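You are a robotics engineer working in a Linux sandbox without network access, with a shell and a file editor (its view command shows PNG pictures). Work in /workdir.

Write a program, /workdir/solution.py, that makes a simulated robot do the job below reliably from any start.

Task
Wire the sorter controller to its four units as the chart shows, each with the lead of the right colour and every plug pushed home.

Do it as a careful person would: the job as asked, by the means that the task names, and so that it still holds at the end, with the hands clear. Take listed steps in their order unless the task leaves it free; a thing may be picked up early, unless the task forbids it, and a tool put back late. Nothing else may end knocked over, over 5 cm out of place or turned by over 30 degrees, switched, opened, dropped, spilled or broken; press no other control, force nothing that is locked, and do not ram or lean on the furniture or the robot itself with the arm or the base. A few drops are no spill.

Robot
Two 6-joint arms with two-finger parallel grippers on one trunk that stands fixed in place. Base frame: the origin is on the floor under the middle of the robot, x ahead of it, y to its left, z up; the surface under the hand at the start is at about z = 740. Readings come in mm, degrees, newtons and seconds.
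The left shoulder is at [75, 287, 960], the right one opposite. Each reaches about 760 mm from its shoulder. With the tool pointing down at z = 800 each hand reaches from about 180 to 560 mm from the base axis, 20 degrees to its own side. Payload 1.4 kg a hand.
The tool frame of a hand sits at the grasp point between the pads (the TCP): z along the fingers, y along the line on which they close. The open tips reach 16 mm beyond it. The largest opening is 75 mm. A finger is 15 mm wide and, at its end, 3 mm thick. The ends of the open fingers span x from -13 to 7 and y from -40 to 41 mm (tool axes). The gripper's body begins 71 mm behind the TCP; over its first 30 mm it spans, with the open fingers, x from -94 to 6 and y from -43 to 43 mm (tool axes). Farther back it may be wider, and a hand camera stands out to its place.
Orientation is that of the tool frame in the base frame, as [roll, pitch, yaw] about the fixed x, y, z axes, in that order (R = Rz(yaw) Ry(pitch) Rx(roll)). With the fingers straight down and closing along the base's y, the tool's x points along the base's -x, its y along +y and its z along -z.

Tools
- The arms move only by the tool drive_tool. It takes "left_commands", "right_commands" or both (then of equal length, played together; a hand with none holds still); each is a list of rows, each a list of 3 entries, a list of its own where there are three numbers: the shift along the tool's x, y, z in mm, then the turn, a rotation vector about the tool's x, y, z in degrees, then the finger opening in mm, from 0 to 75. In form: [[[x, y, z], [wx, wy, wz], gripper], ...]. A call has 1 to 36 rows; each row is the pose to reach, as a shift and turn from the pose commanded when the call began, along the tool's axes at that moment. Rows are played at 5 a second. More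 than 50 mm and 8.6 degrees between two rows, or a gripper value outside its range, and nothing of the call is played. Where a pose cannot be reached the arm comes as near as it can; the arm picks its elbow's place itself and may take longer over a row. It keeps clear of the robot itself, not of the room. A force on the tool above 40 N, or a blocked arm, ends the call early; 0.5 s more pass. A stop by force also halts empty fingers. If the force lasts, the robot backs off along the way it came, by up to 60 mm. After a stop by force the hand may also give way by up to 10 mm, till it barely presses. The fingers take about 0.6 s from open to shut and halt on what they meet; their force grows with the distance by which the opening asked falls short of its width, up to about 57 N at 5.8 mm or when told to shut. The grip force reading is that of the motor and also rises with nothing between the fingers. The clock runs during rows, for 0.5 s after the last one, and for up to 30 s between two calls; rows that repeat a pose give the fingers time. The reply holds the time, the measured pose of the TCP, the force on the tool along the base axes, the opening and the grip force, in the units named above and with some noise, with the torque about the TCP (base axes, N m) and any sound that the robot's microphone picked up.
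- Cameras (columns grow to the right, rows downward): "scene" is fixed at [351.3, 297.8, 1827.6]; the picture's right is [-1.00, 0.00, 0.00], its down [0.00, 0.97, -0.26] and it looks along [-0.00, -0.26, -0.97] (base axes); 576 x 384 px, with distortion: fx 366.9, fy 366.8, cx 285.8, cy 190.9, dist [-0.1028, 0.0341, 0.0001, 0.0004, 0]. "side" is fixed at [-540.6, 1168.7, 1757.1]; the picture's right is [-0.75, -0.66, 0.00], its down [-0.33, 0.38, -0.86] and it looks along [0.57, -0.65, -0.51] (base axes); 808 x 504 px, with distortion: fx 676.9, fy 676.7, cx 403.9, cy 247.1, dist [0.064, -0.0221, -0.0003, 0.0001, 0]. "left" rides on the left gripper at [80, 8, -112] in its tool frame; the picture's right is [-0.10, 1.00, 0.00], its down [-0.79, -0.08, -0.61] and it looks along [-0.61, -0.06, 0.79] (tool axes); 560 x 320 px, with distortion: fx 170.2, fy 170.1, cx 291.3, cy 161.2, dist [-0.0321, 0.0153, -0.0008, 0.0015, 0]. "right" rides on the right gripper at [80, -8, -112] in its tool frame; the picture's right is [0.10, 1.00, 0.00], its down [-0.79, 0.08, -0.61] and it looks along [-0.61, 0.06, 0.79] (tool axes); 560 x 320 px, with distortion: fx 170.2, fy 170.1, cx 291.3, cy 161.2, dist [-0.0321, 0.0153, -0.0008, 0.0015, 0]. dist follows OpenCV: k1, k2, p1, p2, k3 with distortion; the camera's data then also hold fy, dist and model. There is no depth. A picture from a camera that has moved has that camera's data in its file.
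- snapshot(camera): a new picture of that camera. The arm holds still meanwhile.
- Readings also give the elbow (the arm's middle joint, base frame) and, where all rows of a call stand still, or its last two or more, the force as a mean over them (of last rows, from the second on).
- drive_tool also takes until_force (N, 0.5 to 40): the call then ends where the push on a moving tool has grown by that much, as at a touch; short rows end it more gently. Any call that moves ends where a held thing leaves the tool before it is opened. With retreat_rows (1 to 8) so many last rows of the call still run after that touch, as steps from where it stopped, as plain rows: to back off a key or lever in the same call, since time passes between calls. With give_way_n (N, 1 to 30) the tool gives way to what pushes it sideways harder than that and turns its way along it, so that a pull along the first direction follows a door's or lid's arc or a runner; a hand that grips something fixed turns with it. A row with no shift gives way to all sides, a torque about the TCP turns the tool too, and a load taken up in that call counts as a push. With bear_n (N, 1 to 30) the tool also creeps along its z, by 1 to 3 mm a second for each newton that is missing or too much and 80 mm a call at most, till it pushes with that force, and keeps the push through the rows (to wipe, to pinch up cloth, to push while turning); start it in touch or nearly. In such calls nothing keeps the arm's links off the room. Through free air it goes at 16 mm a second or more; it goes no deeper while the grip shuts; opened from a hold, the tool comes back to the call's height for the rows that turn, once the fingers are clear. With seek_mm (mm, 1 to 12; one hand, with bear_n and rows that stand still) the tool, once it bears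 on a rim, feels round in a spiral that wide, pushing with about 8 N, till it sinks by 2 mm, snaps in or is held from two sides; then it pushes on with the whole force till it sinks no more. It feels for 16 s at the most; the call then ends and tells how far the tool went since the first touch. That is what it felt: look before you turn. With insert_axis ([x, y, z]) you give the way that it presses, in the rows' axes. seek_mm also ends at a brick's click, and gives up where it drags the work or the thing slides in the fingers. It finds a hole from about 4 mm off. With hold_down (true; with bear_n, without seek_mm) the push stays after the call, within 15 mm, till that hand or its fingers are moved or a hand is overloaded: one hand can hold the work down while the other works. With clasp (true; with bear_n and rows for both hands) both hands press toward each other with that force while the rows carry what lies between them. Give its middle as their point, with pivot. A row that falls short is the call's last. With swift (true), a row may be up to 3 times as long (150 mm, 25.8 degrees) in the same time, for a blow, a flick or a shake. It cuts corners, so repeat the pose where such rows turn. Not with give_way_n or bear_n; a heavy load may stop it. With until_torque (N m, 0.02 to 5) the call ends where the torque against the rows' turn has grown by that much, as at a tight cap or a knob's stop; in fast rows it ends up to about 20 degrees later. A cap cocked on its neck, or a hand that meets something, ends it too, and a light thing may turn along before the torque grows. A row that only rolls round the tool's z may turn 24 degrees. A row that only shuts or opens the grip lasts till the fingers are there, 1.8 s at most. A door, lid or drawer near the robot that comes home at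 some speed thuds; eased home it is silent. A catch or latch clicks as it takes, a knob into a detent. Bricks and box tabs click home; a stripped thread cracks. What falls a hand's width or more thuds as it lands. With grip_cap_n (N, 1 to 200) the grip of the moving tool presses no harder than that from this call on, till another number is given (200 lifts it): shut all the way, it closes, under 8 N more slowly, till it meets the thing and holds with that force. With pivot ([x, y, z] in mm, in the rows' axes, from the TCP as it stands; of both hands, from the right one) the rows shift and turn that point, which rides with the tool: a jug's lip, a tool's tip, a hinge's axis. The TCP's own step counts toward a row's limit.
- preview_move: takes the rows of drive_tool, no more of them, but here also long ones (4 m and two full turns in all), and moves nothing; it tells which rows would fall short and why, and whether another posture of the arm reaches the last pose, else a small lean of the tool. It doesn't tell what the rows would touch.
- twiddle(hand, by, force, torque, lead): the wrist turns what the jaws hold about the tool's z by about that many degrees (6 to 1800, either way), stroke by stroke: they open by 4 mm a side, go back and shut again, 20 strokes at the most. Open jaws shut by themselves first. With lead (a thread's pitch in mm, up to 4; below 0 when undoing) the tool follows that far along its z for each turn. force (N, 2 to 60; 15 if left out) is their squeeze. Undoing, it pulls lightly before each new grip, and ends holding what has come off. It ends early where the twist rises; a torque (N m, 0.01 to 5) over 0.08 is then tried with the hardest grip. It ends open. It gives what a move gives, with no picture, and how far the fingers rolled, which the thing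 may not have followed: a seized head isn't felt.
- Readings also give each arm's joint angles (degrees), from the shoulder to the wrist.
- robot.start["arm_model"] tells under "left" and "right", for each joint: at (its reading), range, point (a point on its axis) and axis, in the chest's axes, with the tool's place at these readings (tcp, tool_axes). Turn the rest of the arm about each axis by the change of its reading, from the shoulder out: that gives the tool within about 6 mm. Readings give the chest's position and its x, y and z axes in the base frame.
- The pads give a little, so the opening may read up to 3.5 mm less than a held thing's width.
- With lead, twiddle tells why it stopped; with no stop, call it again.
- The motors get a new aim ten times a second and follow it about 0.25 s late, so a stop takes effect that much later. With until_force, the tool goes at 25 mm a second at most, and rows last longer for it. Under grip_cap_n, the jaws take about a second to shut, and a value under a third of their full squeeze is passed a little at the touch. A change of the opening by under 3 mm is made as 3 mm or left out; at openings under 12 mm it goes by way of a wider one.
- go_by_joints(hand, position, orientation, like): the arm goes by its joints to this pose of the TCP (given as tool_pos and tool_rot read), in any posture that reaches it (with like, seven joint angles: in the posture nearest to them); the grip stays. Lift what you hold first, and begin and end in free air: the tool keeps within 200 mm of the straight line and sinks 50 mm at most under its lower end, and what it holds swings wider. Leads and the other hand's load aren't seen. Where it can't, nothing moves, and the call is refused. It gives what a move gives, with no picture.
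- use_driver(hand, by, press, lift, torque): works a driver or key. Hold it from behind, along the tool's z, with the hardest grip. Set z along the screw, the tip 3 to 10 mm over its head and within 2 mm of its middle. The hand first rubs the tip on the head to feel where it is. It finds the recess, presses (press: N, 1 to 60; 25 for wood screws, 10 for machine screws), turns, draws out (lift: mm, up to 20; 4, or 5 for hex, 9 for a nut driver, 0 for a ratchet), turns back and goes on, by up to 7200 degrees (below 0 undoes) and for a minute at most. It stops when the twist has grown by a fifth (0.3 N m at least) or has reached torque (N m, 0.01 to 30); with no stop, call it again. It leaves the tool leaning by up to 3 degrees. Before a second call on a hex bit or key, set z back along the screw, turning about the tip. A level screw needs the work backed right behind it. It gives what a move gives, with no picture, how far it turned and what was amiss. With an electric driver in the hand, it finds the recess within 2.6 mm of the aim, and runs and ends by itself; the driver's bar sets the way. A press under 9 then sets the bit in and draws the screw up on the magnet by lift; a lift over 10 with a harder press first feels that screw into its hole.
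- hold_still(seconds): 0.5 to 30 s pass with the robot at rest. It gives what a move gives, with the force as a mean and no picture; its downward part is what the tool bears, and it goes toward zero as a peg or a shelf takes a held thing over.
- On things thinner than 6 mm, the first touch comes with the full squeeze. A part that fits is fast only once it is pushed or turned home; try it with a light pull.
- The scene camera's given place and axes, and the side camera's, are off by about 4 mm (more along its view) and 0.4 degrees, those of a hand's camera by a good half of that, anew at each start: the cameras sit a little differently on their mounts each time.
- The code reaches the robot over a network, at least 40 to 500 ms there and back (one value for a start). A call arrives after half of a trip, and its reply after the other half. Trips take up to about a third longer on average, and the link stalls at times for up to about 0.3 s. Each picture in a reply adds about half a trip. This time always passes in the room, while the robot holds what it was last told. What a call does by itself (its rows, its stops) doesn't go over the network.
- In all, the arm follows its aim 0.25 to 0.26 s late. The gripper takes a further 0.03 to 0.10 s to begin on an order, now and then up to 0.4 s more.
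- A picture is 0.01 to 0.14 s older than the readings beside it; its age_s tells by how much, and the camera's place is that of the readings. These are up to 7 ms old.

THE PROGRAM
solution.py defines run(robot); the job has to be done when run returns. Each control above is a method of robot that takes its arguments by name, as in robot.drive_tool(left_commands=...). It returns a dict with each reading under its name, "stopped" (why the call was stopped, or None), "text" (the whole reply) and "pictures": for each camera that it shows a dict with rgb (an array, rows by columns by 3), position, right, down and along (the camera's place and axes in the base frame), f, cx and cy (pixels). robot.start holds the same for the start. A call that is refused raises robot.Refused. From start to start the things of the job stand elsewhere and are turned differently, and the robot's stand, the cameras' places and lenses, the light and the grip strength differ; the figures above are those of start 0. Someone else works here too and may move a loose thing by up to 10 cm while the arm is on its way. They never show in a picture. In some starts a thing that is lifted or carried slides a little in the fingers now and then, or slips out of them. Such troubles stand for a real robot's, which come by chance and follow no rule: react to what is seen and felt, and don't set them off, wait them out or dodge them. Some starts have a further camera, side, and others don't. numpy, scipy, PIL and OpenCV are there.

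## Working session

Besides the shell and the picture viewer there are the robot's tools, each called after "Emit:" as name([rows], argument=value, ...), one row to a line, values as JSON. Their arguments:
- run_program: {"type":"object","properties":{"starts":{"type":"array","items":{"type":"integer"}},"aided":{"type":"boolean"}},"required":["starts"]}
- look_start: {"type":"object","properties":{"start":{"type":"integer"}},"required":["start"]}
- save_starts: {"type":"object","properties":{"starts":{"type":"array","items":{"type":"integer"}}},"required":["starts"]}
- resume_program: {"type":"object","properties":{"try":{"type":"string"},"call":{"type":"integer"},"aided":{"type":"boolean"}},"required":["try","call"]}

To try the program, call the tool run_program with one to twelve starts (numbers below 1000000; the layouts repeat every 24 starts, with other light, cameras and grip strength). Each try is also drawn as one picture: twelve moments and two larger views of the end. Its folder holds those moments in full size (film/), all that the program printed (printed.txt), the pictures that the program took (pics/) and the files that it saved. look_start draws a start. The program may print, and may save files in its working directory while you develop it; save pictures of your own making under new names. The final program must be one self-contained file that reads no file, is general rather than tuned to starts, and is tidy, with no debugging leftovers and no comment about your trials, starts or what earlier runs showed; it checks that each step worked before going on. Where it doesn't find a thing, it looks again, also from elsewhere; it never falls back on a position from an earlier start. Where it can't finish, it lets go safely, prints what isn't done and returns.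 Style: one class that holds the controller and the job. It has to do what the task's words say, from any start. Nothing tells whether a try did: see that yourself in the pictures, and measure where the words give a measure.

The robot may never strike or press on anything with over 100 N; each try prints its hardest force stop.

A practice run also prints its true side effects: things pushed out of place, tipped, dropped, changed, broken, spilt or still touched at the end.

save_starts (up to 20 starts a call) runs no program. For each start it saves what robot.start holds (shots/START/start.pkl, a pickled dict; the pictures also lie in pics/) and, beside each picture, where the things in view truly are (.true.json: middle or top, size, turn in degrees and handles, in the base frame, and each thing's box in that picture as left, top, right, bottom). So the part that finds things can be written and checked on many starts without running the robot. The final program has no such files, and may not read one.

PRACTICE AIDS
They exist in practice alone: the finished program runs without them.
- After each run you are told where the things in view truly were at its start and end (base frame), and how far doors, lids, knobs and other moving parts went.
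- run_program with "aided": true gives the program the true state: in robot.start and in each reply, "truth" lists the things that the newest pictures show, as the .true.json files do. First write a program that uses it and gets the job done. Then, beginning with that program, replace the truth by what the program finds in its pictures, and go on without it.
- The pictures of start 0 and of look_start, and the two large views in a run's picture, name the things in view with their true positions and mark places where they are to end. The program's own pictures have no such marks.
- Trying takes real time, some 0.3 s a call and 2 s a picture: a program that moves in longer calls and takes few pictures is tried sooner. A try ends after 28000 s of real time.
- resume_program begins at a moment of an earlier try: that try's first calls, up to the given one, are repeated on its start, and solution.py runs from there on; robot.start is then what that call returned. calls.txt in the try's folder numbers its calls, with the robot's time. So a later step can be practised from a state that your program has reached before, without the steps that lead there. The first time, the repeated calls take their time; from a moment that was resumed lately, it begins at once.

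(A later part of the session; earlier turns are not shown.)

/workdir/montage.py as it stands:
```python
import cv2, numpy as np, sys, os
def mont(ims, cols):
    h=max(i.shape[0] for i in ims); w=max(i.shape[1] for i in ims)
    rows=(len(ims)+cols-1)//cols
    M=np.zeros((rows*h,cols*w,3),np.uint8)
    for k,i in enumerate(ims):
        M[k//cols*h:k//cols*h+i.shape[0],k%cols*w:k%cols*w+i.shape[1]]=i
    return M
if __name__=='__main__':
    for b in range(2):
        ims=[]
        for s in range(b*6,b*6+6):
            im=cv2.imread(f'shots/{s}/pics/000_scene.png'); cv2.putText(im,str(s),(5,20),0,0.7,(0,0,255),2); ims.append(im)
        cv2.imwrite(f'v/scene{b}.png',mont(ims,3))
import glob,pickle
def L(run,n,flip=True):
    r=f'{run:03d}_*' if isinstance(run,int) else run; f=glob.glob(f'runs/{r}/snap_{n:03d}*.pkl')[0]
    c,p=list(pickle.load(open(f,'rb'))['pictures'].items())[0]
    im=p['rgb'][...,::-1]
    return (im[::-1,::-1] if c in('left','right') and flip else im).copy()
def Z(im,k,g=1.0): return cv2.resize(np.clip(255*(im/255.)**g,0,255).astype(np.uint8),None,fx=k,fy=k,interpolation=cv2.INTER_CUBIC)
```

```bash
cd /workdir && cat src/40_view* src/50_plugs*
```

```text
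    # ------------------------------------------------------------------ pictures

    def take(self, camera):
        """A new picture; its pose is the camera's in the base frame as given."""
        picture = self.robot.snapshot(camera=camera)["pictures"][camera]
        pose = np.eye(4)
        axes = np.array([picture["right"], picture["down"], picture["along"]], float).T
        pose[:3, :3], pose[:3, 3] = Rotation.from_matrix(axes).as_matrix(), picture["position"]
        rgb = np.asarray(picture["rgb"], np.float32) / 255
        return SimpleNamespace(
            pose=pose, rgb=rgb, tone=cv2.GaussianBlur(np.sqrt(rgb), (0, 0), 0.5),
            focus=np.array([picture["f"], picture.get("fy", picture["f"])]),
            centre=np.array([picture["cx"], picture["cy"]]),
            dist=np.array(picture.get("dist", np.zeros(5)), float),
            free=np.ones(rgb.shape[:2], np.float32), colours={})

    @staticmethod
    def project(view, points):
        """Pixels of points in the camera's frame; those far out of view go to -1000."""
        depth = np.maximum(points[..., 2], 1e-3)
        x, y = points[..., 0] / depth, points[..., 1] / depth
        k1, k2, p1, p2, k3 = view.dist
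        r = np.minimum(x * x + y * y, 1e3)
        scale = 1 + r * (k1 + r * (k2 + r * k3))
        bent = np.stack([x * scale + 2 * p1 * x * y + p2 * (r + 2 * x * x),
                         y * scale + p1 * (r + 2 * y * y) + 2 * p2 * x * y], -1)
        seen = (points[..., 2] > 5) & (r < 2.5 * np.sum((view.centre / view.focus) ** 2))
        return np.where(seen[..., None], bent * view.focus + view.centre, -1000.0)

    def pixels(self, view, points):
        return self.project(view, self.apply(np.linalg.inv(view.pose), points))

    def on_plane(self, view, pixels, height):
        """Where the rays through pixels meet a level plane, and how far away that is."""
        matrix = np.array([[view.focus[0], 0, view.centre[0]], [0, view.focus[1], view.centre[1]], [0, 0, 1]])
        flat = cv2.undistortPoints(np.float32(pixels).reshape(-1, 1, 2), matrix, view.dist).reshape(-1, 2)
        rays = np.c_[flat, np.ones(len(flat))] @ view.pose[:3, :3].T
        depth = (height - view.pose[2, 3]) / np.minimum(rays[:, 2], -0.02)
        return view.pose[:3, 3] + rays * depth[:, None], depth

    @staticmethod
    def sample(image, pixels, method=cv2.INTER_LINEAR):
        """The image's values at a list or a table of pixels; zero outside."""
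        table = np.float32(pixels if pixels.ndim == 3 else pixels[:, None])
        if not table.size:
            return np.zeros(pixels.shape[:-1] + image.shape[2:], np.float32)
        values = cv2.remap(image, table[..., 0], table[..., 1], method)
        return values if pixels.ndim == 3 else values[:, 0]

    @staticmethod
    def paint(image, pixels, value):
        """Fills the convex hull of the pixels."""
        pixels = pixels[pixels[:, 0] > -999]
        if len(pixels) > 2:
            cv2.fillConvexPoly(image, cv2.convexHull(np.int32(np.round(pixels * 8))), value, cv2.LINE_8, 3)

    def paint_solid(self, view, image, solid, value):
        self.paint(image, self.pixels(view, self.grid(*np.linspace(*solid, 5).T)), value)

    def sort_colours(self, view, bench):
        """Maps of how well each pixel fits each colour, given the bench's pixels."""
        plain = np.median(view.rgb[bench], axis=0)
        balanced = cv2.GaussianBlur(view.rgb / plain, (0, 0), 0.6).astype(np.float32)
        hue, saturation, value = cv2.split(cv2.cvtColor(balanced, cv2.COLOR_RGB2HSV))
        vivid = np.clip((saturation - 0.25) / 0.2, 0, 1) * np.clip((value - 0.08) / 0.1, 0, 1)
        for name, (middle, width) in self.HUES.items():
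            view.colours[name] = vivid * np.clip((width - np.abs((hue - middle + 180) % 360 - 180)) / 4, 0, 1)
        view.brightness, view.pale = balanced.mean(2), np.clip((0.25 - saturation) / 0.1, 0, 1)
        view.colours["black"] = (1 - vivid) * np.clip((0.55 - value) / 0.2, 0, 1)
        view.colours["grey"] = (1 - vivid) * np.clip((0.95 - value) / 0.15, 0, 1)

    # ------------------------------------------------------------------ fitting outlines

    def solid_edges(self, solid, radius, eye, spacing):
        """Points, directions and weights along the visible edges of a rounded box."""
        low, high = solid[0] + radius, solid[1] - radius
        found = []
        for axis, one, other in ((0, 1, 2), (1, 0, 2), (2, 0, 1)):
            count = max(3, int((high[axis] - low[axis]) / spacing))
            share, side_a, side_b = self.grid((np.arange(count) + 1) / (count + 1), (-1, 1), (-1, 1)).T
            along, face_a, face_b = np.eye(3)[axis], np.outer(side_a, np.eye(3)[one]), np.outer(side_b, np.eye(3)[other])
            points = (low + high) / 2 + (high - low) / 2 * (face_a + face_b + np.outer(2 * share - 1, along))
            sight = self.unit(eye - points)
            facing = np.sort([np.sum(sight * face_a, 1), np.sum(sight * face_b, 1)], axis=0)
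            rim = self.unit(np.cross(sight, along))
            rim *= np.sign(np.sum(rim * (face_a + face_b), 1))[:, None]
            outline = facing[0] < 0.04
            points += radius * np.where(outline[:, None], rim, self.unit(face_a + face_b))
            shown = (facing[1] > 0.1) & (outline | (facing[0] > 0.15))
            found.append(np.c_[points, np.tile(along, (len(points), 1)), np.where(outline, 1.0, 0.4)][shown])
        return np.vstack(found)

    def row_edges(self, eye, reach):
        solids = self.row_solids()
        edges = np.vstack([self.solid_edges(solid, 3.2, eye, 6.0) for solid in solids])
        if reach < 2.6:
            turn = np.arange(8) * np.pi / 4
            ring = np.c_[0 * turn, 2.7 * np.cos(turn), 2.7 * np.sin(turn), 0 * turn, -np.sin(turn), np.cos(turn)]
            slot = [(0, y, z, 0, 1, 0) for y in (-3.7, 0, 3.7) for z in (-4, 4)]
            slot += [(0, y, z, 0, 0, 1) for y in (-6.1, 6.1) for z in (-2, 0, 2)]
            for colour, names in self.CHART.items():
                shape = ring if colour in self.ROUND else np.array(slot)
                for name in names:
                    placed = shape + (0, self.SOCKETS[name], self.SOCKET_Z, 0, 0, 0)
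                    edges = np.vstack([edges, np.c_[placed, np.ones(len(shape))]])
        return edges[~self.behind(solids, eye, edges[:, :3])]

    def plug_edges(self, eye, reach):
        low, high = self.body_solid()
        return self.solid_edges((low + 0.2, high - 0.2), 1.2, eye, 1.5)

    def find_edges(self, view, pixels, normals, reach):
        """Offset and strength of the best edge along each pixel's normal."""
        offsets = np.arange(-reach - 1, reach + 1.01, 0.25)
        line = pixels[:, None] + offsets[:, None] * normals[:, None]
        aside = normals[:, None, ::-1] * (-1, 1)
        profile = sum(self.sample(view.tone, line + k * aside, cv2.INTER_CUBIC) for k in (-1, 0, 1)) / 3
        slope, offsets = np.linalg.norm(profile[:, 4:] - profile[:, :-4], axis=2), offsets[3:-3]
        before, middle, after = slope[:, :-2], slope[:, 1:-1], slope[:, 2:]
        merit = np.where((middle >= after) & (middle > before), middle * np.exp(-0.7 * (offsets / reach) ** 2), 0)
        best = np.arange(len(merit)), merit.argmax(1)
        bend = np.minimum(before[best] - 2 * middle[best] + after[best], -1e-9)
        fine = np.clip(0.125 * (before[best] - after[best]) / bend, -0.25, 0.25)
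        return offsets[best[1]] + fine, np.where(merit[best] > 0, middle[best], 0)

    def fit(self, view, edges_of, placed, prior, reaches, free=None):
        """Refines a thing's pose in the camera's frame until its edges match the picture.

        The prior is the covariance of a twist in the thing's own frame. The result holds
        that twist, the new pose, the information gained and the share of edges that agree.
        """
        free = view.free if free is None else free
        twist, gained, agree, count = np.zeros(6), np.zeros((6, 6)), 0.0, 0
        stiffness = np.linalg.inv(prior)
        for reach in reaches:
            pose = placed @ self.screw(twist)
            edges = edges_of(np.linalg.inv(pose)[:3, 3], reach)
            pixels = self.project(view, self.apply(pose, edges[:, :3]))
            shown = self.sample(free, pixels) > 0.99
            edges, pixels, count = edges[shown], pixels[shown], int(shown.sum())
            if count < 6:
                break
            points = edges[:, :3]
            along = self.unit(self.project(view, self.apply(pose, points + 0.1 * edges[:, 3:6])) - pixels)
            normals = along[:, ::-1] * (-1, 1)
            offsets, strength = self.find_edges(view, pixels, normals, reach)
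            weights = edges[:, 6] * np.clip((strength - 0.015) / 0.06, 0, 1)
            motions = [1e-4 * np.cross(axis, points) for axis in np.eye(3)] + list(1e-4 * np.eye(3))
            slope = np.stack([np.sum((self.project(view, self.apply(pose, points + motion)) - pixels) * normals, 1)
                              for motion in motions], 1) / 1e-4
            step = np.zeros(6)
            for _ in range(8):
                trust = weights / (1 + ((slope @ step - offsets) / (reach / 4)) ** 2) / (reach / 2) ** 2
                gained = slope.T @ (slope * trust[:, None])
                step = np.linalg.solve(gained + stiffness, slope.T @ (trust * offsets) - stiffness @ twist)
            twist = twist + step
            close = (np.abs(slope @ step - offsets) < 0.7) & (strength > 0.025)
            agree = np.sum(close * edges[:, 6]) / np.sum(edges[:, 6])
        return SimpleNamespace(twist=twist, pose=placed @ self.screw(twist), gained=gained, agree=agree, count=count)

    # ------------------------------------------------------------------ finding the row

    def row_scores(self, view, candidates):
        """How well the boxes' colours are met for each camera pose among the candidates."""
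        eye, solids = np.mean([pose[:3, 3] for pose in candidates], axis=0), self.row_solids()
        inverse = np.linalg.inv(np.array(candidates))
        scores = np.zeros(len(candidates))
        for (low, high), box in zip(solids, self.BOXES):
            share = self.grid(*[np.linspace(0, 1, 4)] * 3)
            points = low + (high - low) * share[np.any((share == 0) | (share == 1), axis=1)]
            points = points[~self.behind(solids, eye, points)]
            pixels = self.project(view, points @ inverse[:, :3, :3].transpose(0, 2, 1) + inverse[:, None, :3, 3])
            match = np.where(view.free > 0, view.colours[box[4]], 0.4).astype(np.float32)
            weight = 1.0 if box[4] in self.HUES else 0.4
            if len(points):
                scores += weight * self.sample(cv2.GaussianBlur(match, (0, 0), 1.0), pixels).mean(1)
        return scores

    def find_row(self, camera):
        """Places the row of boxes in the base frame from a fixed camera's picture."""
        view = self.take(camera)
        bench = np.zeros(view.free.shape, np.uint8)
        self.paint_solid(view, bench, (np.array([380, -450, self.BENCH_Z]), np.array([650, 450, self.BENCH_Z])), 1)
        self.sort_colours(view, bench > 0)
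        best = np.array([500.0, 0, 0])
        for span, step in (((160, 240, 12), (10, 10, 4)), ((12, 12, 3), (3, 3, 1))):
            options = best + self.grid(*[np.arange(-a, a + 0.1, b) for a, b in zip(span, step)])
            scores = self.row_scores(view, [np.linalg.inv(self.pose((x, y, self.BENCH_Z), yaw)) @ view.pose
                                            for x, y, yaw in options])
            best = options[scores.argmax()]
        row = self.pose((best[0], best[1], self.BENCH_Z), best[2])
        prior = np.diag([1e-4, 1e-4, 0.02, 6, 6, 0.01]) ** 2
        found = self.fit(view, self.row_edges, np.linalg.inv(view.pose) @ row, prior, (3, 3, 3))
        return view.pose @ found.pose, scores.max()

    def hand_view(self, hand):
        """A hand camera's picture with its place on the tool and the gripper masked out."""
        view = self.take(hand)
        view.on_tool = np.linalg.inv(self.read_pose(hand)) @ view.pose
        view.pose = self.tool(hand) @ view.on_tool
        to_camera = np.linalg.inv(view.on_tool)
        half = self.reading[hand + "_width"] / 2
        parts = [(self.FINGER + (0, half, 0)) * (1, side, 1) for side in (1, -1)]
        parts.append(self.grid((-90, 10), (-50, 50), (-130, -100, -58)))
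        for part in parts:
            self.paint(view.free, self.project(view, self.apply(to_camera, part)), 0.0)
        view.unblocked = view.free.copy()
        view.free = cv2.erode(view.free, np.ones((7, 7)), borderValue=0.0)
        return view

    def bench_mask(self, view):
        bench = np.zeros(view.free.shape, np.uint8)
        for y in range(-600, 600, 50):
            self.paint_solid(view, bench, (np.array([-200, y, 0]), np.array([90, y + 50, 0])), 1)
        for solid in self.row_solids():
            self.paint_solid(view, bench, solid, 0)
        return (bench > 0) & (view.free > 0)

    def look(self, hand):
        """A hand picture, matched to the row; the match also corrects the arm's readings."""
        arm, view = self.arms[hand], self.hand_view(hand)
        self.sort_colours(view, self.bench_mask(view))
        tcp = self.tool(hand)[:3, 3]
        kept = np.exp(-np.linalg.norm(tcp - arm.last_seen) / 100 - 0.05)
        fading = np.r_[np.ones(11), np.full(6, kept)]
        fresh = np.r_[np.zeros(11), np.radians([0.35] * 3), [1.0] * 3] ** 2 * (1 - kept ** 2)
        arm.error, arm.last_seen = arm.error * fading, tcp
        arm.doubt = arm.doubt * np.outer(fading, fading) + np.diag(fresh)
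        terms = self.error_terms(hand, self.read_joints(hand))
        prior = terms @ arm.doubt @ terms.T
        guess = self.tool(hand) @ view.on_tool
        found = self.fit(view, self.row_edges, np.linalg.inv(guess), prior, (6, 4, 3, 2, 1.5))
        if found.agree < 0.76 and found.count > 60:
            found = self.search_row(view, guess, tcp, prior, found)
        view.placed = found.agree > 0.66 and found.count > 40
        if view.placed:
            gain = arm.doubt @ terms.T @ np.linalg.inv(prior)
            left = np.linalg.inv(np.linalg.inv(prior) + found.gained)
            arm.doubt = arm.doubt - gain @ (prior - left) @ gain.T
            for _ in range(3):
                gap = np.linalg.inv(self.tool(hand) @ view.on_tool @ found.pose)
                arm.error = arm.error + gain @ np.r_[Rotation.from_matrix(gap[:3, :3]).as_rotvec(), gap[:3, 3]]
        view.pose, view.match = self.tool(hand) @ view.on_tool, found
        self.mark_white(view)
        self.mark_crossings(view)
        self.robot.note("look", (view.pose, self.tool(hand), found.agree, view.placed, list(self.seated)))  # dbg
        return view

    def search_row(self, view, guess, tcp, prior, best):
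        """Looks for a better match of the row by trying turns of the hand about its wrist."""
        wrist = (guess[:3, 3] + tcp) / 2 + (0, 0, 60)
        turns = self.grid(*[np.arange(-8, 8.1, 1.0)] * 3)
        turns = Rotation.from_rotvec(turns, degrees=True).as_matrix()
        candidates = np.tile(guess, (len(turns), 1, 1))
        candidates[:, :3] = turns @ (self.pose(-wrist) @ guess)[:3]
        candidates[:, :3, 3] += wrist
        swing = np.c_[np.eye(3), np.cross(wrist, np.eye(3))].T
        loose = prior + swing @ swing.T * 0.03 ** 2 + np.diag([0, 0, 0, 5, 5, 5]) ** 2
        for index in np.argsort(-self.row_scores(view, candidates))[:24:2]:
            found = self.fit(view, self.row_edges, np.linalg.inv(candidates[index]), loose, (8, 6, 4, 3, 2, 1.5))
            if found.agree > best.agree + 0.04:
                best = found
            if best.agree > 0.86:
                break
        return best

    # ------------------------------------------------------------------ finding plugs

    def mark_white(self, view):
        """Adds the map of white: what is pale and brighter than the bench around it."""
        view.boxes = np.zeros(view.free.shape, np.uint8)
        for number, solid in enumerate(self.row_solids(), 1):
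            self.paint_solid(view, view.boxes, solid, number)
        view.boxes = cv2.dilate(view.boxes, np.ones((3, 3)))
        plain = view.free * (view.boxes == 0) * (view.pale > 0.5) * (view.brightness > 0.5)
        corner, cell, size = np.array([-330.0, -690.0]), 3.0, (150, 460)
        cells = corner + cell * self.grid(*map(np.arange, size))
        cells = self.pixels(view, np.c_[cells, np.full(len(cells), 7.0)]).reshape(*size, 2)
        shade, known = self.sample(view.brightness, cells), self.sample(np.float32(plain), cells) > 0.99
        spread = [cv2.GaussianBlur(np.float32(layer), (0, 0), 8) + 1e-4 for layer in (shade * known, known)]
        shade = np.uint8(np.clip(np.where(known, shade, spread[0] / spread[1]) * 130, 0, 255))
        shade = np.float32(cv2.medianBlur(shade, 21)) / 130
        rows, columns = np.indices(view.free.shape)
        places, view.depth = self.on_plane(view, np.stack([columns, rows], -1), 7.0)
        view.places, view.depth = places.reshape(*rows.shape, 3), view.depth.reshape(rows.shape)
        ground = self.sample(shade, np.clip((view.places[..., :2] - corner) / cell, 0, np.subtract(size, 1))[..., ::-1])
        view.colours["white"] = np.float32(view.pale * np.clip((view.brightness / ground - 1.05) / 0.1, 0, 1))

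    def mark_crossings(self, view):
        """Adds for each colour the map of the other leads, and lets it run on beneath them."""
        seen, view.others = {colour: view.colours[colour] for colour in self.CHART}, {}
        for colour, match in seen.items():
            others = np.max([seen[other] for other in seen if other != colour], axis=0) * (view.boxes == 0)
            view.others[colour] = cv2.dilate(others, np.ones((3, 3))) * (1 - match)
            closed = cv2.morphologyEx(match, cv2.MORPH_CLOSE, cv2.getStructuringElement(cv2.MORPH_ELLIPSE, (13, 13)))
            view.colours[colour] = np.maximum(match, np.minimum(closed, view.others[colour]))

    def evidence(self, view, colour, place):
        """Two layers: 1 on a plug's colour, -1 off it and 0 where there is no telling; and what may hide it."""
        match = view.colours[colour]
        signs = (2 * match - 1) * view.unblocked
        same = [number for number, box in enumerate(self.BOXES, 1) if box[4] == colour]
        signs[np.isin(view.boxes, same)] = 0
        if place[0] > 0:
            signs[(view.boxes > 0) & (match < 0.5)] = 0
        return np.float32(np.dstack([signs, view.others[colour] * (1 - match) * view.unblocked]))

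    def plug_template(self, view, colour, pose):
        """Weights for the evidence around a plug in that pose, and their upper left pixel."""
        def outline(points):
            return self.pixels(view, self.apply(pose, points))

        def taper(*rings):
            return outline([(x, r * np.cos(a), r * np.sin(a)) for x, r in rings for a in np.arange(8) * np.pi / 4])

        low, high = self.body_solid()
        body = self.grid(*zip(low, high))
        around = outline(self.grid(*zip(low - (12, 4, 3), high + (7, 4, 3))))
        if around.min() < -999:
            return None, None
        corner = np.floor(around.min(0)) - 2
        layers = np.zeros(np.int32(around.max(0) - corner + 4)[::-1], np.uint8)
        parts = [(around, 1), (taper((-28, 4.5), (-48, 5.5)), 0), (taper((-28, 4.2), (-42, 2.8)), 2)]
        if colour == "white":
            parts += [(outline(body), 0), (outline(body[body[:, 2] > 0]), 2)]
        else:
            parts += [(outline(body), 2)]
        for pixels, layer in parts:
            self.paint(layers, pixels - corner, layer)
        inside, outside = layers == 2, layers == 1
        return np.float32(inside / max(1, inside.sum()) - outside / max(1, outside.sum())), corner

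    def match_plug(self, view, signs, colour, middle, yaw, pitch):
        """Score and pose of the best place near the middle for a plug with these angles."""
        lean = np.radians(pitch)
        height = 14 * abs(np.sin(lean)) + 7 * np.cos(lean)
        centre = self.on_plane(view, self.pixels(view, middle[None]), height)[0][0]
        pose = self.pose(centre, yaw, pitch) @ self.pose((14, 0, 0))
        template, corner = self.plug_template(view, colour, pose)
        if template is None or template.size > 90000:
            return -2.0, pose
        play = int(2 + 8 * view.focus[0] / np.linalg.norm(centre - view.pose[:3, 3]))
        window = np.indices(np.array(template.shape) + 2 * play)[::-1].transpose(1, 2, 0) + corner - play
        shown, hidden = cv2.split(self.sample(signs, window, cv2.INTER_NEAREST))
        excused = np.minimum(1.5 * cv2.matchTemplate(hidden, np.maximum(template, 0), cv2.TM_CCORR), 0.6)
        _, score, _, shift = cv2.minMaxLoc(cv2.matchTemplate(shown, template, cv2.TM_CCORR) + excused)
        pose[:3, 3] += self.on_plane(view, self.pixels(view, centre[None]) + shift - play, height)[0][0] - centre
        return score, pose

    def find_plugs(self, view, colour, near=None, within=60.0):
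        """The plugs of a colour that lie on the bench in a picture, the likeliest first."""
        mask = (view.colours[colour] > 0.5) & (view.unblocked > 0)
        if colour in ("white", "blue"):
            mask &= view.boxes == 0
        mask = np.uint8(mask)
        for socket in set(self.CHART[colour]) & set(self.seated):
            low, high = self.apply(self.socket_pose(socket), [(-46, -11, -10), (0, 11, 10)])
            self.paint_solid(view, mask, (low, high), 0)
        thickness = cv2.distanceTransform(mask, cv2.DIST_L2, 5) * view.depth / view.focus[0]
        x, y = view.places[..., 0], view.places[..., 1]
        bulky = cv2.distanceTransform(np.uint8(thickness < 14), cv2.DIST_L2, 5) * view.depth / view.focus[0] < 30
        beyond = x > np.where(np.abs(y) < 325, 88, 150)
        thickness[(x < -270) | beyond | (np.abs(y) > 505) | (view.depth > 480) | bulky] = 0
        if near is not None:
            thickness[np.hypot(x - near[0], y - near[1]) > within] = 0
        plugs = []
        while thickness.max() > (3.0 if colour == "white" else 3.8) and len(plugs) < 10:
            middle = view.places[np.unravel_index(thickness.argmax(), thickness.shape)]
            thickness[np.hypot(x - middle[0], y - middle[1]) < 16] = 0
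            plugs.append(self.measure_plug(view, colour, middle))
        found = []
        for plug in sorted(plugs, key=lambda plug: -plug.score):
            if plug.score > 1.25 and all(self.apart(plug, other) > 24 for other in found):
                found.append(plug)
        return found

    def tail(self, view, colour, pose):
        """How much more of a lead shows behind a plug in that pose than before it."""
        back, aside = self.grid(np.arange(18, 62, 3.0), np.linspace(-1, 1, 21)).T
        eye, shares = self.apply(np.linalg.inv(pose), view.pose[:3, 3]), []
        for way in (-1, 1):
            points = np.c_[way * back - 14, aside * (2 + 0.012 * (back - 18) ** 2), 0.08 * (18 - back)]
            open_to_view = ~self.behind([self.body_solid()], eye, points, -3.0)
            seen = self.sample(view.colours[colour], self.pixels(view, self.apply(pose, points))) * open_to_view
            shares.append(seen.reshape(-1, 21).max(1).sum() / max(4, open_to_view[10::21].sum()))
        return min(shares[0], 1.0) - min(shares[1], 1.0)

    def measure_plug(self, view, colour, middle):
        """Fits a plug lying on the bench to a patch of its colour."""
        signs = self.evidence(view, colour, middle)
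        matches = [self.match_plug(view, signs, colour, middle, yaw, 0) for yaw in range(-180, 180, 15)]
        score, pose = max(matches, key=lambda match: match[0] + 0.4 * self.tail(view, colour, match[1])
                          + 0.08 * match[1][0, 0])
        for turns, pitches in (((-8, -4, 0, 4, 8), (0,)), ((-4, 0, 4), (0, 10, 20))):
            if score > 0.7:
                middle, yaw = self.apply(pose, (-14, 0, 0)), self.angles(pose)[0]
                matches = [(*self.match_plug(view, signs, colour, middle, yaw + turn, pitch), pitch)
                           for turn in turns for pitch in pitches]
                score, pose, _ = max(matches, key=lambda match: match[0] - 0.004 * match[2])
        plug = SimpleNamespace(colour=colour, pose=pose, score=score + 0.3 * self.tail(view, colour, pose), view=view)
        if plug.score > 1.1:
            fitted, agree = self.refine(view, pose)
            plug.pose, plug.score = fitted if agree > 0.7 else pose, plug.score + 0.8 * (agree - 0.75)
        return plug

    def refine(self, view, pose):
        """A lying plug's pose after a fit of its edges, and how well they agree."""
        prior = np.diag([0.03, 0.03, 0.07, 2, 2, 0.5]) ** 2
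        found = self.fit(view, self.plug_edges, np.linalg.inv(view.pose) @ pose, prior, (3, 2, 1.5))
        return view.pose @ found.pose, found.agree

    def attitudes(self, plug):
        """The poses with the nose or the tail in the air that would look like the plug in its picture."""
        middle, yaw = self.apply(plug.pose, (-14, 0, 0)), self.angles(plug.pose)[0]
        signs, poses = self.evidence(plug.view, plug.colour, middle), []
        for pitch in (-30, -20, -10, 10, 20):
            matches = [self.match_plug(plug.view, signs, plug.colour, middle, yaw + turn, pitch) for turn in range(-42, 43, 6)]
            poses += [self.refine(plug.view, pose)[0] for _, pose in sorted(matches, key=lambda match: -match[0])[:3]]
        return poses

    def apart(self, plug, other):
        return np.linalg.norm(self.apply(plug.pose, (-14, 0, 0)) - self.apply(other.pose, (-14, 0, 0)))
```

```bash
cd /workdir && cat mk.py exp/job.py sm.py t_plan.py t_push.py; ls; ls runs | tail -30
```

```text
"""build solution.py: no argument = final (debug lines stripped), else with the recorder and exp/ARG.py"""
import sys, dev
s=dev.source()
if len(sys.argv)>1:
    s+=open('exp/rec.py').read()+open(f'exp/{sys.argv[1]}.py').read()
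else:
    s=''.join(l for l in s.splitlines(True) if not l.rstrip().endswith('# dbg'))+open('exp/final.py').read()
compile(s,'solution.py','exec'); open('solution.py','w').write(s); print(len(s.splitlines()),'lines')
def run(robot):
    J = SorterWiring(Recorder(robot))
    try:
        J.wire()
    except Exception:
        log(_tb.format_exc()); raise
"""short account of runs"""
import sys,re,glob
for pat in sys.argv[1:]:
  for f in sorted(glob.glob(f'runs/{pat}/log.txt')):
    out=[]
    for l in open(f):
        w=l.split()
        if '==' in l: out.append(f"\n {w[0]} {' '.join(w[2:-1]).replace('connect ','')}:")
        elif w[0]=='END' or 'Traceback' in l or 'Error' in l: out.append('\n'+l.strip())
        elif len(w)<2: pass
        elif w[1]=='pick':
            d=eval(l[l.index('{'):l.index('}')+1]); out.append(d['hand'][0]+(str([d[k] for k in('tilt','slant','opening','aside','roll')]).replace(' ','') if (d['tilt'],d['slant'],d['opening'],d['roll'])!=(38,1,34,0) else '')+('X' if float(w[-1])>.05 else ''))
        elif w[1]=='shut': out.append('w'+w[2])
        elif w[1]=='grip':
            p=float(re.findall(r'\[([^\]]*)\]',l)[1].split()[1])
            if abs(p)>4: out.append('pitch%d'%p)
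        elif w[1]=='feel': out.append('f')
        elif w[1]=='push': out.append('p'+w[2]+('r' if w[3] not in('0','0.0') and w[3][0]!='[' else '')+('!' if 'snap' in l else ''))
        elif w[1]=='STOP': out.append('STOP('+' '.join(w[2:])[:28]+')')
        elif w[1]=='heard' and 'snap' not in l: out.append('HEARD('+' '.join(w[2:])[:24]+')')
        elif w[1] in('haul','no'): out.append(' '.join(w[1:4]))
        elif w[1]=='pinch': out.append('pinch'+w[2])
        elif w[1]=='put': out.append('put'+','.join(w[3:5]).replace('.0',''))
        elif w[1]=='seat' and (float(w[3])>1.2 or float(w[4])<.5 or float(w[5])<-.1): out.append('seat'+','.join(w[2:6]))
    t=' '.join(out); t=re.sub(r'\n (\d+) (\w+): (\w)(\S*) w1[345]\.\d( f)+( p2\d)* p(\d+)! (?=\n)',r'\1\2\4 ok, ',t)
    print(f.split('/')[1],t)
"""dry run of the order of work on the true layouts"""
from lay import *
import time
for k in range(24):
    J=layout(k); J.crossed=lambda v,p:0; out=[]; t0=time.time()
    for h in J.HANDS: J.arms[h].parked=h=='left'
    while J.open_sockets() and len(out)<16:
        s,go=J.next_step(); p=J.plug_for(s); g=J.plan_grasp(p,s); J.shifts[s]+=not go
        above=[o for o in J.seated if J.lane_gap(o,p.pose)<(26 if g else 45)]
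        if above: out.append('UNPLUG'+above[0]); break
        h=g.hand if g else J.HANDS[int(p.pose[1,3]<0)]
        for hh in J.HANDS: J.arms[hh].parked=hh!=h
        tag=''
        if g:
            J.reading=dict(J.reading); J.reading[h+'_width']=14
            grip=np.linalg.inv(J.grasp_pose(p.pose,g))@p.pose; go=go and J.suits(h,grip,s); tag=h[0]+('' if (g.tilt,g.slant,g.opening,g.roll)==(38,1,34,0) else f'[{g.tilt},{g.slant},{g.opening},{g.roll}]')
        if g and go: J.seated[s]=0; J.loose[p.colour]=[q for q in J.loose[p.colour] if q is not p]; out.append(s[:3]+tag)
        else:
            p.pose=J.free_spot(p,s,h,max(20,g.tilt) if g else 12); out.append(('*' if g else 'HAUL')+s[:3]+tag+'(%d,%d)'%tuple(p.pose[:2,3]))
    print(k,*out,'%.0fs'%(time.time()-t0))
from dev import *
from t_truth import row_of
import sys,re,collections
SO={"SENSOR": 290.0, "GATES": 185.0, "A": 75.0, "B": 25.0,"C": -25.0, "D": -75.0, "BELT": -185.0, "COUNTER": -290.0}
def raw(run):
    f=open(f'runs/{run}/rec.pkl','rb'); R=[]
    while True:
        try: R.append(pickle.load(f))
        except EOFError: return R
def at(o,row,s):
    for t in o.get('truth',[]):
        if 'plug' in t['name']:
            c=np.array(t['centre'])-(row[0],row[1],740)
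            if abs(c[1]-SO[s])<5 and c[2]>32 and c[0]>-26: return (c[0]-(-9 if s in('A','D','BELT','GATES') else -7.5),t['yaw']+90,t['tilt']-90)
if __name__=='__main__':
  G=[]; plain=collections.Counter()
  for run in sorted(os.path.basename(d) for p in sys.argv[1:] for d in glob.glob(f'runs/{p}')):
    R=raw(run); row=row_of(run); cur=None; seq=[]
    def flush():
        if len(seq)==1 and '!' in seq[0]: plain[seq[0].split('(')[0]]+=1
        elif seq: print(run[4:],cur,*seq)
        seq.clear()
    for l in open(f'runs/{run}/log.txt'):
        w=l.split()
        if len(w)>2 and w[1]=='==': flush(); cur=w[-2]
        if len(w)>2 and w[1]=='push' and w[2].isdigit():
            n=int(w[0]); o=R[n][2]; a=at(o,row,cur)
            seq.append('p%s%s%s:'%(w[2],'!'*('snap' in str(o.get('heard'))),'S'*bool(o['stopped']))+('%g(%g,%g)'%a if a else '-'))
        if len(w)>2 and w[1]=='seat':
            a=at(R[int(w[0])][2],row,w[2])
            if a and float(w[4])>.55: G.append((w[2],-a[0],float(w[3]),float(w[4])))
    flush()
  print(plain)
  for s in SO:
    for g in sorted({x[1] for x in G if x[0]==s}):
        A=np.array([x[2] for x in G if x[0]==s and x[1]==g]); print(s,'true',g,'n',len(A),'%.1f..%.1f mean %.2f'%(A.min(),A.max(),A.mean()),end=' | ')
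    print()
base.py
cal0.py
cal_arm.py
cal_box.py
cal_plug.py
dev.py
exp
geo.py
kin.py
lay.py
mk.py
montage.py
pics
runs
shots
show.py
sm.py
solution.py
src
src_013
src_016
src_017
src_018
start0
t_att.py
t_bad.py
t_before.py
t_book.py
t_cmd.py
t_col.py
t_d.py
t_depth.py
t_find.py
t_fol.py
t_fol2.py
t_fol3.py
t_fric.py
t_give.py
t_grip.py
t_grip2.py
t_gx.py
t_h.py
t_haul.py
t_home.py
t_hull.py
t_hull2.py
t_inhand.py
t_lane.py
t_look.py
t_lying.py
t_nose.py
t_plan.py
t_plug.py
t_port.py
t_push.py
t_reach.py
t_row.py
t_scale.py
t_scan.py
t_seat.py
t_slip.py
t_stiff.py
t_stop.py
t_strip.py
t_truth.py
t_w.py
t_x.py
v
views.py
016_start12
016_start20
016_start3
016_start5
016_start7
016_start9
017_start0
017_start1
017_start11
017_start14
017_start15
017_start17
017_start18
017_start3
017_start5
017_start7
017_start8
017_start9
018_start10
018_start13
018_start15
018_start16
018_start18
018_start2
018_start21
018_start22
018_start23
018_start4
018_start6
018_start8
```

```bash
cd /workdir && python3 t_push.py '017*' '018*' 2>&1 | head -50 | cut -c1-220; ls exp; cat exp/rec.py; cat exp/final.py
```

```text
start0 B p22:-4.5(0,-1) p26!:0.5(0,-1)
start0 COUNTER p22:-4.5(-1,-2) p26!:-0.5(-1,-2)
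start0 SENSOR p22:-3.5(0,0) p26!:0.5(0,0)
start0 GATES p24:0(0,2) p30S:-1(0,1)
start1 C p22:-4.5(0,1) p26!:0.5(0,0)
start1 SENSOR p22:-2.5(1,-2) p26!:0.5(1,-3)
start1 GATES p22:-4(0,2) p26!:0(0,1)
start1 COUNTER p22:-4.5(-1,3) p26!:-0.5(-1,2)
start11 C p22:-4.5(-1,2) p26!:-0.5(-1,2)
start11 COUNTER p22:-13.5(0,1) p22:-4.5(1,-2) p26!:-0.5(0,-3)
start14 COUNTER p22:-2.5(0,1) p26!:-0.5(0,0)
start15 C p22:-13.5(0,-1) p22!:-0.5(-1,1)
start15 B p22:-13.5(-1,-2) p22!:0.5(0,0)
start15 GATES p22:-4(0,1) p26!:0(0,1)
start15 COUNTER p22:-6.5(0,3) p26:-1.5(0,2) p30!S:-2.5(0,1)
start15 BELT p22:-5(1,1) p26!:0(1,1)
start15 COUNTER p24:-0.5(-1,2) p30S:-2.5(-1,1)
start15 COUNTER p24:-0.5(0,2) p30S:-3.5(0,0)
start15 COUNTER p24:-0.5(-1,2) p30S:-2.5(0,1)
start15 COUNTER p24:-0.5(-1,2) p30S:-2.5(0,1)
start17 B p22:-7.5(0,-6) p26:-6.5(0,-7) p30S:-6.5(0,-8)
start17 C p22:-12.5(0,1) p26!:0.5(0,0)
start17 COUNTER p22:-4.5(1,3) p26!:-0.5(1,1)
start18 C p22:-4.5(0,-2) p26:-3.5(1,-4) p30S:-3.5(1,-4)
start18 C p24:-2.5(1,2) p30:-2.5(1,1)
start18 B p22:-13.5(0,-2) p22:-13.5(0,-2) p22!:0.5(0,0)
start18 SENSOR p22:-12.5(0,-2) p22:-12.5(0,-1) p22!:0.5(0,0)
start18 COUNTER p22:-13.5(0,0) p22!:-0.5(0,1)
start18 B p22:-4.5(0,-3) p26:-4.5(1,-4) p30:-4.5(0,-5)
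start3 COUNTER p22:-5.5(-1,2) p26!:-0.5(0,2)
start3 SENSOR p22:-6.5(0,-5) p26S:-5.5(0,-6)
start5 SENSOR p22:-4.5(0,3) p26!S:-0.5(0,0)
start5 C p22:-4.5(0,3) p26!:0.5(0,1)
start5 COUNTER p22:-11.5(0,0) p22!:-0.5(0,1)
start7 A p22:-6(-2,7) p26:-5(-1,7) p30:-5(-1,7)
start7 COUNTER p22:-11.5(0,-2) p22:-5.5(0,-2) p26!:-0.5(0,-1)
start7 GATES p22:-7(-1,12) p26:-7(0,12) p30:-6(0,12)
start7 GATES p22:-4(0,0) p26!:0(0,-1)
start8 C p22:-4.5(0,0) p26!:0.5(0,0)
start8 B p22:-12.5(0,-2) p22:-4.5(0,-1) p26!:-0.5(0,-2)
start8 SENSOR p22:-4.5(0,-2) p26:-1.5(0,-3) p30S:-1.5(0,-4)
start8 COUNTER p22:-3.5(0,1) p26!:-0.5(0,1)
start9 B p22:-13.5(-1,-4) p22:-4.5(0,-3) p26:-2.5(0,-4) p30S:-2.5(0,-4)
start9 C p22:-5.5(0,-3) p26!:-0.5(1,-3)
start9 COUNTER p22:-6.5(-1,-4) p26:-5.5(-1,-6) p30S:-5.5(0,-7)
start10 B p22:-2.5(0,1) p27!:0.5(0,0)
start10 C p22:-4.5(-1,2) p27!:-0.5(0,2)
start10 D p22:- p22:-11(0,8) p22:- p22:-12(0,6) p22:-12(1,6)
start10 GATES p22:-4(0,1) p27!:0(0,0)
start10 SENSOR p22:-4.5(0,-2) p27!:0.5(0,-2)
common.py
e1.py
e2.py
e3.py
e4.py
final.py
job.py
near.py
rec.py
survey.py


# ---------------------------------------------------------------- development recorder
import pickle as _pickle, time as _time, traceback as _tb
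np.set_printoptions(precision=1, suppress=True, linewidth=220)
_LOG = []
def log(*a):
    if not _LOG: _LOG.append(open("log.txt", "w"))
    print(*a, file=_LOG[0], flush=True)
class Recorder:
    def __init__(s, robot):
        s.r = robot; s.start = robot.start; s.Refused = robot.Refused; s.n = 0; s.g = open("notes.pkl", "wb")
        s.f = open("rec.pkl", "wb"); _pickle.dump(("start", {}, s.start), s.f)
    def note(s, tag, value):
        _pickle.dump((s.n, tag, value), s.g); s.g.flush()
    def __getattr__(s, name):
        def call(**kw):
            try:
                o = getattr(s.r, name)(**kw)
            except s.Refused as e:
                _pickle.dump((name, kw, "REFUSED " + str(e)), s.f); log("REFUSED", name, e); raise
            s.n += 1
            _pickle.dump((name, kw, dict(o)), s.f); s.f.flush()
            return o
        return call
def f1(a): return '[' + ' '.join('%.1f' % x for x in a) + ']'


def run(robot):
    SorterWiring(robot).wire()
```

```bash
cd /workdir && python3 sm.py '018_start23' '018_start21' '018_start18'; cat show.py; for f in exp/res*.py; do echo "## $f"; cat $f; done 2>/dev/null | head -60
```

```text
018_start23 13B ok, 38D[38,1,26,2,0] ok, 
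 66 A: lX STOP(stopped in row 3 (left hand)) w14.8 HEARD(pop) f f f p22! seatD,-3.3,0.12,-1.00 
 109 D: haul left 23 pinch0.0 
 125 D: 
 125 unplug B: w14.6 HEARD(pop) p-14! p-21! put[-85,35 seatB,1.9,0.12,-1.00 
 144 D: haul left 19 pinch3.2 157CX ok, 181COUNTER ok, 207BELT ok, 230D[31,0,34,0,0]X ok, 281B ok, 305SENSOR ok, 
END 657.1 ['GATES'] Counter({'GATES': 9, 'D': 2}) Counter({'B': 0, 'D': 0, 'A': 0, 'C': 0, 'COUNTER': 0, 'BELT': 0, 'GATES': 0, 'SENSOR': 0})
018_start21 13B ok, 39CX ok, 
 63 D: rX w15.4 STOP(stopped in row 10 (right han) f f f f STOP(stopped in row 3 (right hand) f put[-45,-85 
 99 A: rX w15.2 f p22! seatB,2.1,0.73,1.00 
 120 push again B: w15.0 p22 136DX ok, 161BELT ok, 
 184 COUNTER: r w15.0 f STOP(stopped in row 9 (right hand) p22 p16 STOP(stopped in row 9 (right hand) p27 p16 STOP(stopped in row 10 (right han) p27r! p16! 216SENSOR ok, 239GATESX ok, 
END 536.7 [] Counter({'D': 1}) Counter({'B': 0, 'C': 0, 'D': 0, 'A': 0, 'BELT': 0, 'COUNTER': 0, 'SENSOR': 0, 'GATES': 0})
018_start18 
 17 shift BELT: r w15.1 put[-45,-415 
 35 shift A: r w15.1 put[-45,140 
 57 B: rX w14.8 pitch7 f p22! 84DX ok, 
 113 A: r[38,1,30,2,0] w15.1 pitch-8 f f p22 p27 p27r! 
 139 C: r[22,0,34,0,0] w15.1 put[-45,-30 159GATES ok, 182SENSOR ok, 
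 207 C: rX STOP(stopped in row 1 (right hand) w15.1 f p22 p27! 
 237 COUNTER: r w15.1 f p22 p27 STOP(stopped in row 9 (right hand) p27r! p16! 265BELT ok, 
END 465.7 [] Counter() Counter({'BELT': 1, 'A': 1, 'B': 0, 'D': 0, 'C': 0, 'GATES': 0, 'SENSOR': 0, 'COUNTER': 0})
"""show.py RUN n1 n2 ... : crops of the hand pictures of a recorded run"""
from dev import *
from montage import mont
import sys
def crop(o,n,K=3,box=(75,215,200,380)):
    c,p=list(o['pictures'].items())[0]; im=p['rgb'][...,::-1]
    if c in('left','right'): im=im[::-1,::-1]
    if box: im=im[box[0]:box[1],box[2]:box[3]]
    im=cv2.resize(np.uint8(255*(im/255.)**.8),None,fx=K,fy=K,interpolation=cv2.INTER_CUBIC); cv2.putText(im,f'{n}{c[0]}',(3,16),0,.6,(255,0,255),2); return im
if __name__=='__main__':
    R=records(sys.argv[1]); full='f' in sys.argv; ns=[int(a) for a in sys.argv[2:] if a!='f']
    near=lambda n:next(k for k in range(n,0,-1) if R[k][0]=='snapshot')
    ims=[crop(R[near(n)][2],near(n),1,None) if full else crop(R[near(n)][2],near(n),2.5,(100,240,190,370)) for n in ns]
    cv2.imwrite('/workdir/v/a.png',mont(ims,min(len(ims),3 if full else 4)))
## exp/res*.py
```

```bash
cd /workdir && python3 t_push.py '018*' 2>&1 | head -34 | cut -c1-200; grep -n -A14 '^66 ==' runs/018_start23/log.txt | cut -c1-200; cat exp/e4.py | head -40
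```

```text
start10 B p22:-2.5(0,1) p27!:0.5(0,0)
start10 C p22:-4.5(-1,2) p27!:-0.5(0,2)
start10 D p22:- p22:-11(0,8) p22:- p22:-12(0,6) p22:-12(1,6)
start10 GATES p22:-4(0,1) p27!:0(0,0)
start10 SENSOR p22:-4.5(0,-2) p27!:0.5(0,-2)
start10 A p22:0(0,2)
start13 B p22:-4.5(0,0) p27!:0.5(0,-1)
start13 C p22:-5.5(-1,3) p27!:-0.5(0,1)
start13 SENSOR p22:-5.5(-1,-5) p27:-4.5(0,-4) p27!S:-2.5(0,-2) p16:-0.5(0,-4)
start13 COUNTER p22:-4.5(-1,2) p27!:-0.5(0,1)
start15 C p22:-4.5(0,2) p27!:-0.5(1,2)
start15 GATES p22:-4(-2,1) p27!:0(-1,1)
start15 COUNTER p22:-6.5(1,4) p27:-4.5(1,4) p27S:-4.5(1,3) p16:-4.5(1,5) p27!S:-3.5(0,-4) p16:-0.5(1,5)
start16 SENSOR p22:-5.5(0,-4) p27:-4.5(0,-5) p27!S:-2.5(0,-5) p16:-1.5(1,-4)
start16 COUNTER p22:-5.5(1,3) p27!:-0.5(0,2)
start18 A p22:-6(0,-10) p27:-5(1,-10) p27!:-1(0,-10)
start18 SENSOR p22:-3.5(1,1) p27!:0.5(0,0)
start18 C p22:-5.5(2,0) p27!:-0.5(1,-2)
start18 COUNTER p22:-5.5(0,3) p27:-4.5(0,2) p27!S:-1.5(0,3) p16:-0.5(0,3)
start2 B p22:-4.5(-1,2) p27!:-0.5(0,2)
start2 C p22:-4.5(-1,2) p27!:-0.5(0,1)
start2 COUNTER p22:-6.5(0,-6) p27:-6.5(1,-8) p27S:-6.5(1,-7) p16:-6.5(1,-6) p27S:-6.5(0,-11) p16:-5.5(0,-2)
start21 B p22:-1.5(0,1) p27!:0.5(1,0)
start21 C p22:-4.5(0,3) p27!:-0.5(0,2)
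start21 B p22:0.5(0,-1)
start21 COUNTER p22S:-5.5(0,3) p16:-4.5(0,2) p27S:-3.5(0,2) p16:-2.5(0,2) p27!S:-1.5(0,2) p16:-0.5(0,3)
start22 C p22:-1.5(0,1) p27!:0.5(0,0)
start22 COUNTER p22:-8.5(0,12) p27:-7.5(1,10) p27S:-5.5(1,2) p16:-6.5(0,6) p27!S:-0.5(0,1) p16:-0.5(1,-7)
start22 SENSOR p22:-3.5(-1,-3) p27!:-0.5(-1,-3)
start23 C p22:-4.5(-1,1) p27!:0.5(0,1)
start23 COUNTER p22:-4.5(0,1) p27!:-0.5(0,0)
start23 B p22:-5.5(-1,2) p27!:-0.5(0,2)
start4 B p22:-3.5(0,1) p27!:-0.5(0,1)
start4 B p22:0.5(0,0)
40:66 == connect A 118.3
41-66 pick {'hand': 'left', 'tilt': 38, 'slant': 1, 'opening': 34, 'aside': 0, 'roll': 0} 0.18
42-69    follow 0.88 [-53.9 -35.6 7.4][-4.8 -0.3 -0.2]0.75 [-52.4 -35.8 7.2][-5.0 0.9 -0.8]0.77 1.83
43-71    follow 0.71 [-56.3 -35.3 7.0][-5.1 0.6 0.0]0.55
44-73    miss [-0.3 0.8 7.4] [-2.9, 3.2, 4.4]
45-75    miss [0.4 1.8 5.6] [-2.4, 1.9, 2.7]
46-77    miss [1.4 2.0 4.9] [-2.4, 2.8, 2.8]
47-78    STOP stopped in row 3 (left hand): the force on the tool passed its limit at 40 N (the readings are from after the stop); the commanded pose is now the measured one
48-79    shut 14.8 55.0
49-80    grip [0.2 -0.0 0.4] [-0.1 -1.4 0.1] 0.42 tip [-21.4 3.4 -3.5] row 0.69
50-80    suits [8.3 35.2 74.5]
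51-81    heard pop
52-82    grip [-0.0 -0.2 2.1] [-0.1 0.9 -0.0] 0.54 tip [-21.3 4.2 -4.4] row 0.79
53-82    suits [7.7 33.4 74.3]
54-85    trim [-0.3 -2.2 0.4]
def run(robot):
    J = SorterWiring(Recorder(robot))
    J.row, sc = J.find_row("scene")
    cases = [([270.8, 41.9, 990.0], 'left', 'yellow', 'SENSOR'), ([258.3, 83.5, 1026.5], 'left', 'red', 'GATES'), ([292.6, 161.4, 989.8], 'right', 'blue', 'COUNTER'), ([290.9, 165.0, 989.6], 'right', 'white', 'BELT')]
    h, colour, sock = min(cases, key=lambda c: np.linalg.norm(np.subtract(c[0], robot.start['left_tool_pos'])))[1:]
    sg = 1 if h == 'left' else -1
    J.arms[h].opening = 34
    J.move(h, J.hand_pose((-170, 300 * sg, 200), 0, 30), J.hand_pose((-165, 300 * sg, 125), 0, 30))
    v = J.look(h)
    p = max(J.find_plugs(v, colour), key=lambda p: sg * p.pose[1, 3] * (p.score > 1.5))
    P = p.pose
    for back, up in ((15, 40), (6, 18), (0, 1.5)):
        yaw = J.angles(P)[0]; G = J.pose((P[0, 3], P[1, 3], 0), yaw)
        T = J.hand_pose(J.apply(G, (-21 - back, 0, up)), yaw)
        J.move(h, T, step=20 if up == 40 else 6)
        v = J.look(h); st(J, h, f'looked {v.match.agree:.2f}', T)
        ps = J.find_plugs(v, colour, P[:2, 3])
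        if ps: P = refine(J, v, ps[0])
    J.set_fingers(h, 0); st(J, h, 'shut')
    grip0 = held(J, h, np.linalg.inv(J.tool(h)) @ P); grip = grip0
    S = lambda x, y=0, z=0: J.pose((x, J.SOCKETS[sock] + y, J.SOCKET_Z + z))
    L = J.PIN[colour]
    J.move(h, J.pose((-25, 0, 45)) @ J.tool(h), S(-45, 0, 10) @ np.linalg.inv(grip), step=15); grip = held(J, h, grip0)
    T = S(-L - 6) @ np.linalg.inv(grip); J.move(h, T, step=6); st(J, h, 'stand', T); grip = held(J, h, grip0)
    def where(): return (J.tool(h) @ grip @ J.pose((L, 0, 0)))[:3, 3] - S(0)[:3, 3]
    def rel(): return f1(where())
    X = lambda fs: np.outer(fs, (1, 0, 0))
    def press(y, z, forces, shake=0):
        x = where()[0]; J.press(h, S(x - L, y, z) @ np.linalg.inv(grip), S(x)[:3, 3], np.array(forces, float), shake)
    def spiral(fx, a, n=24):
        k = np.arange(1, n + 1); r = a * (0.35 + 0.65 * k / n)
        return np.vstack([X([fx / 2, fx]), np.c_[np.full(n, fx), r * np.cos(k * np.pi / 4), r * np.sin(k * np.pi / 4)], X([fx, fx])])
    def approach(dy, dz):
        J.move(h, S(-L - 6, dy, dz) @ np.linalg.inv(grip), step=5); a = rel()
        J.move(h, S(-L + 1, dy, dz) @ np.linalg.inv(grip), step=2.5); return a + rel()
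    log('flat', approach(0, 12))
    for fx in (2, 4):
        out = []
        for fy, fz in ((2, 0), (-2, 0), (3.5, 0), (-3.5, 0), (0, 2), (0, -2), (0, 3.5), (0, -3.5)):
            press(0, 12, [(fx, fy / 2, fz / 2), (fx, fy, fz), (fx, fy, fz)]); out.append(rel())
```

```bash
cd /workdir && python3 show.py 018_start23 66 70 72 74 77 79 81 83 && ls runs/018_start23 && sed -n 1,12p runs/018_start23/calls.txt
```

```text
calls.txt
film
film.png
log.txt
notes.pkl
pics
printed.txt
rec.pkl
solution.py
1 0.1 s snapshot
2 3.3 s drive_tool
3 5.6 s drive_tool
4 5.8 s snapshot
5 9.6 s drive_tool
6 9.8 s snapshot
7 14.3 s drive_tool
8 17.2 s drive_tool
9 17.4 s snapshot
10 21.3 s drive_tool
11 21.5 s snapshot
12 26.0 s drive_tool
```

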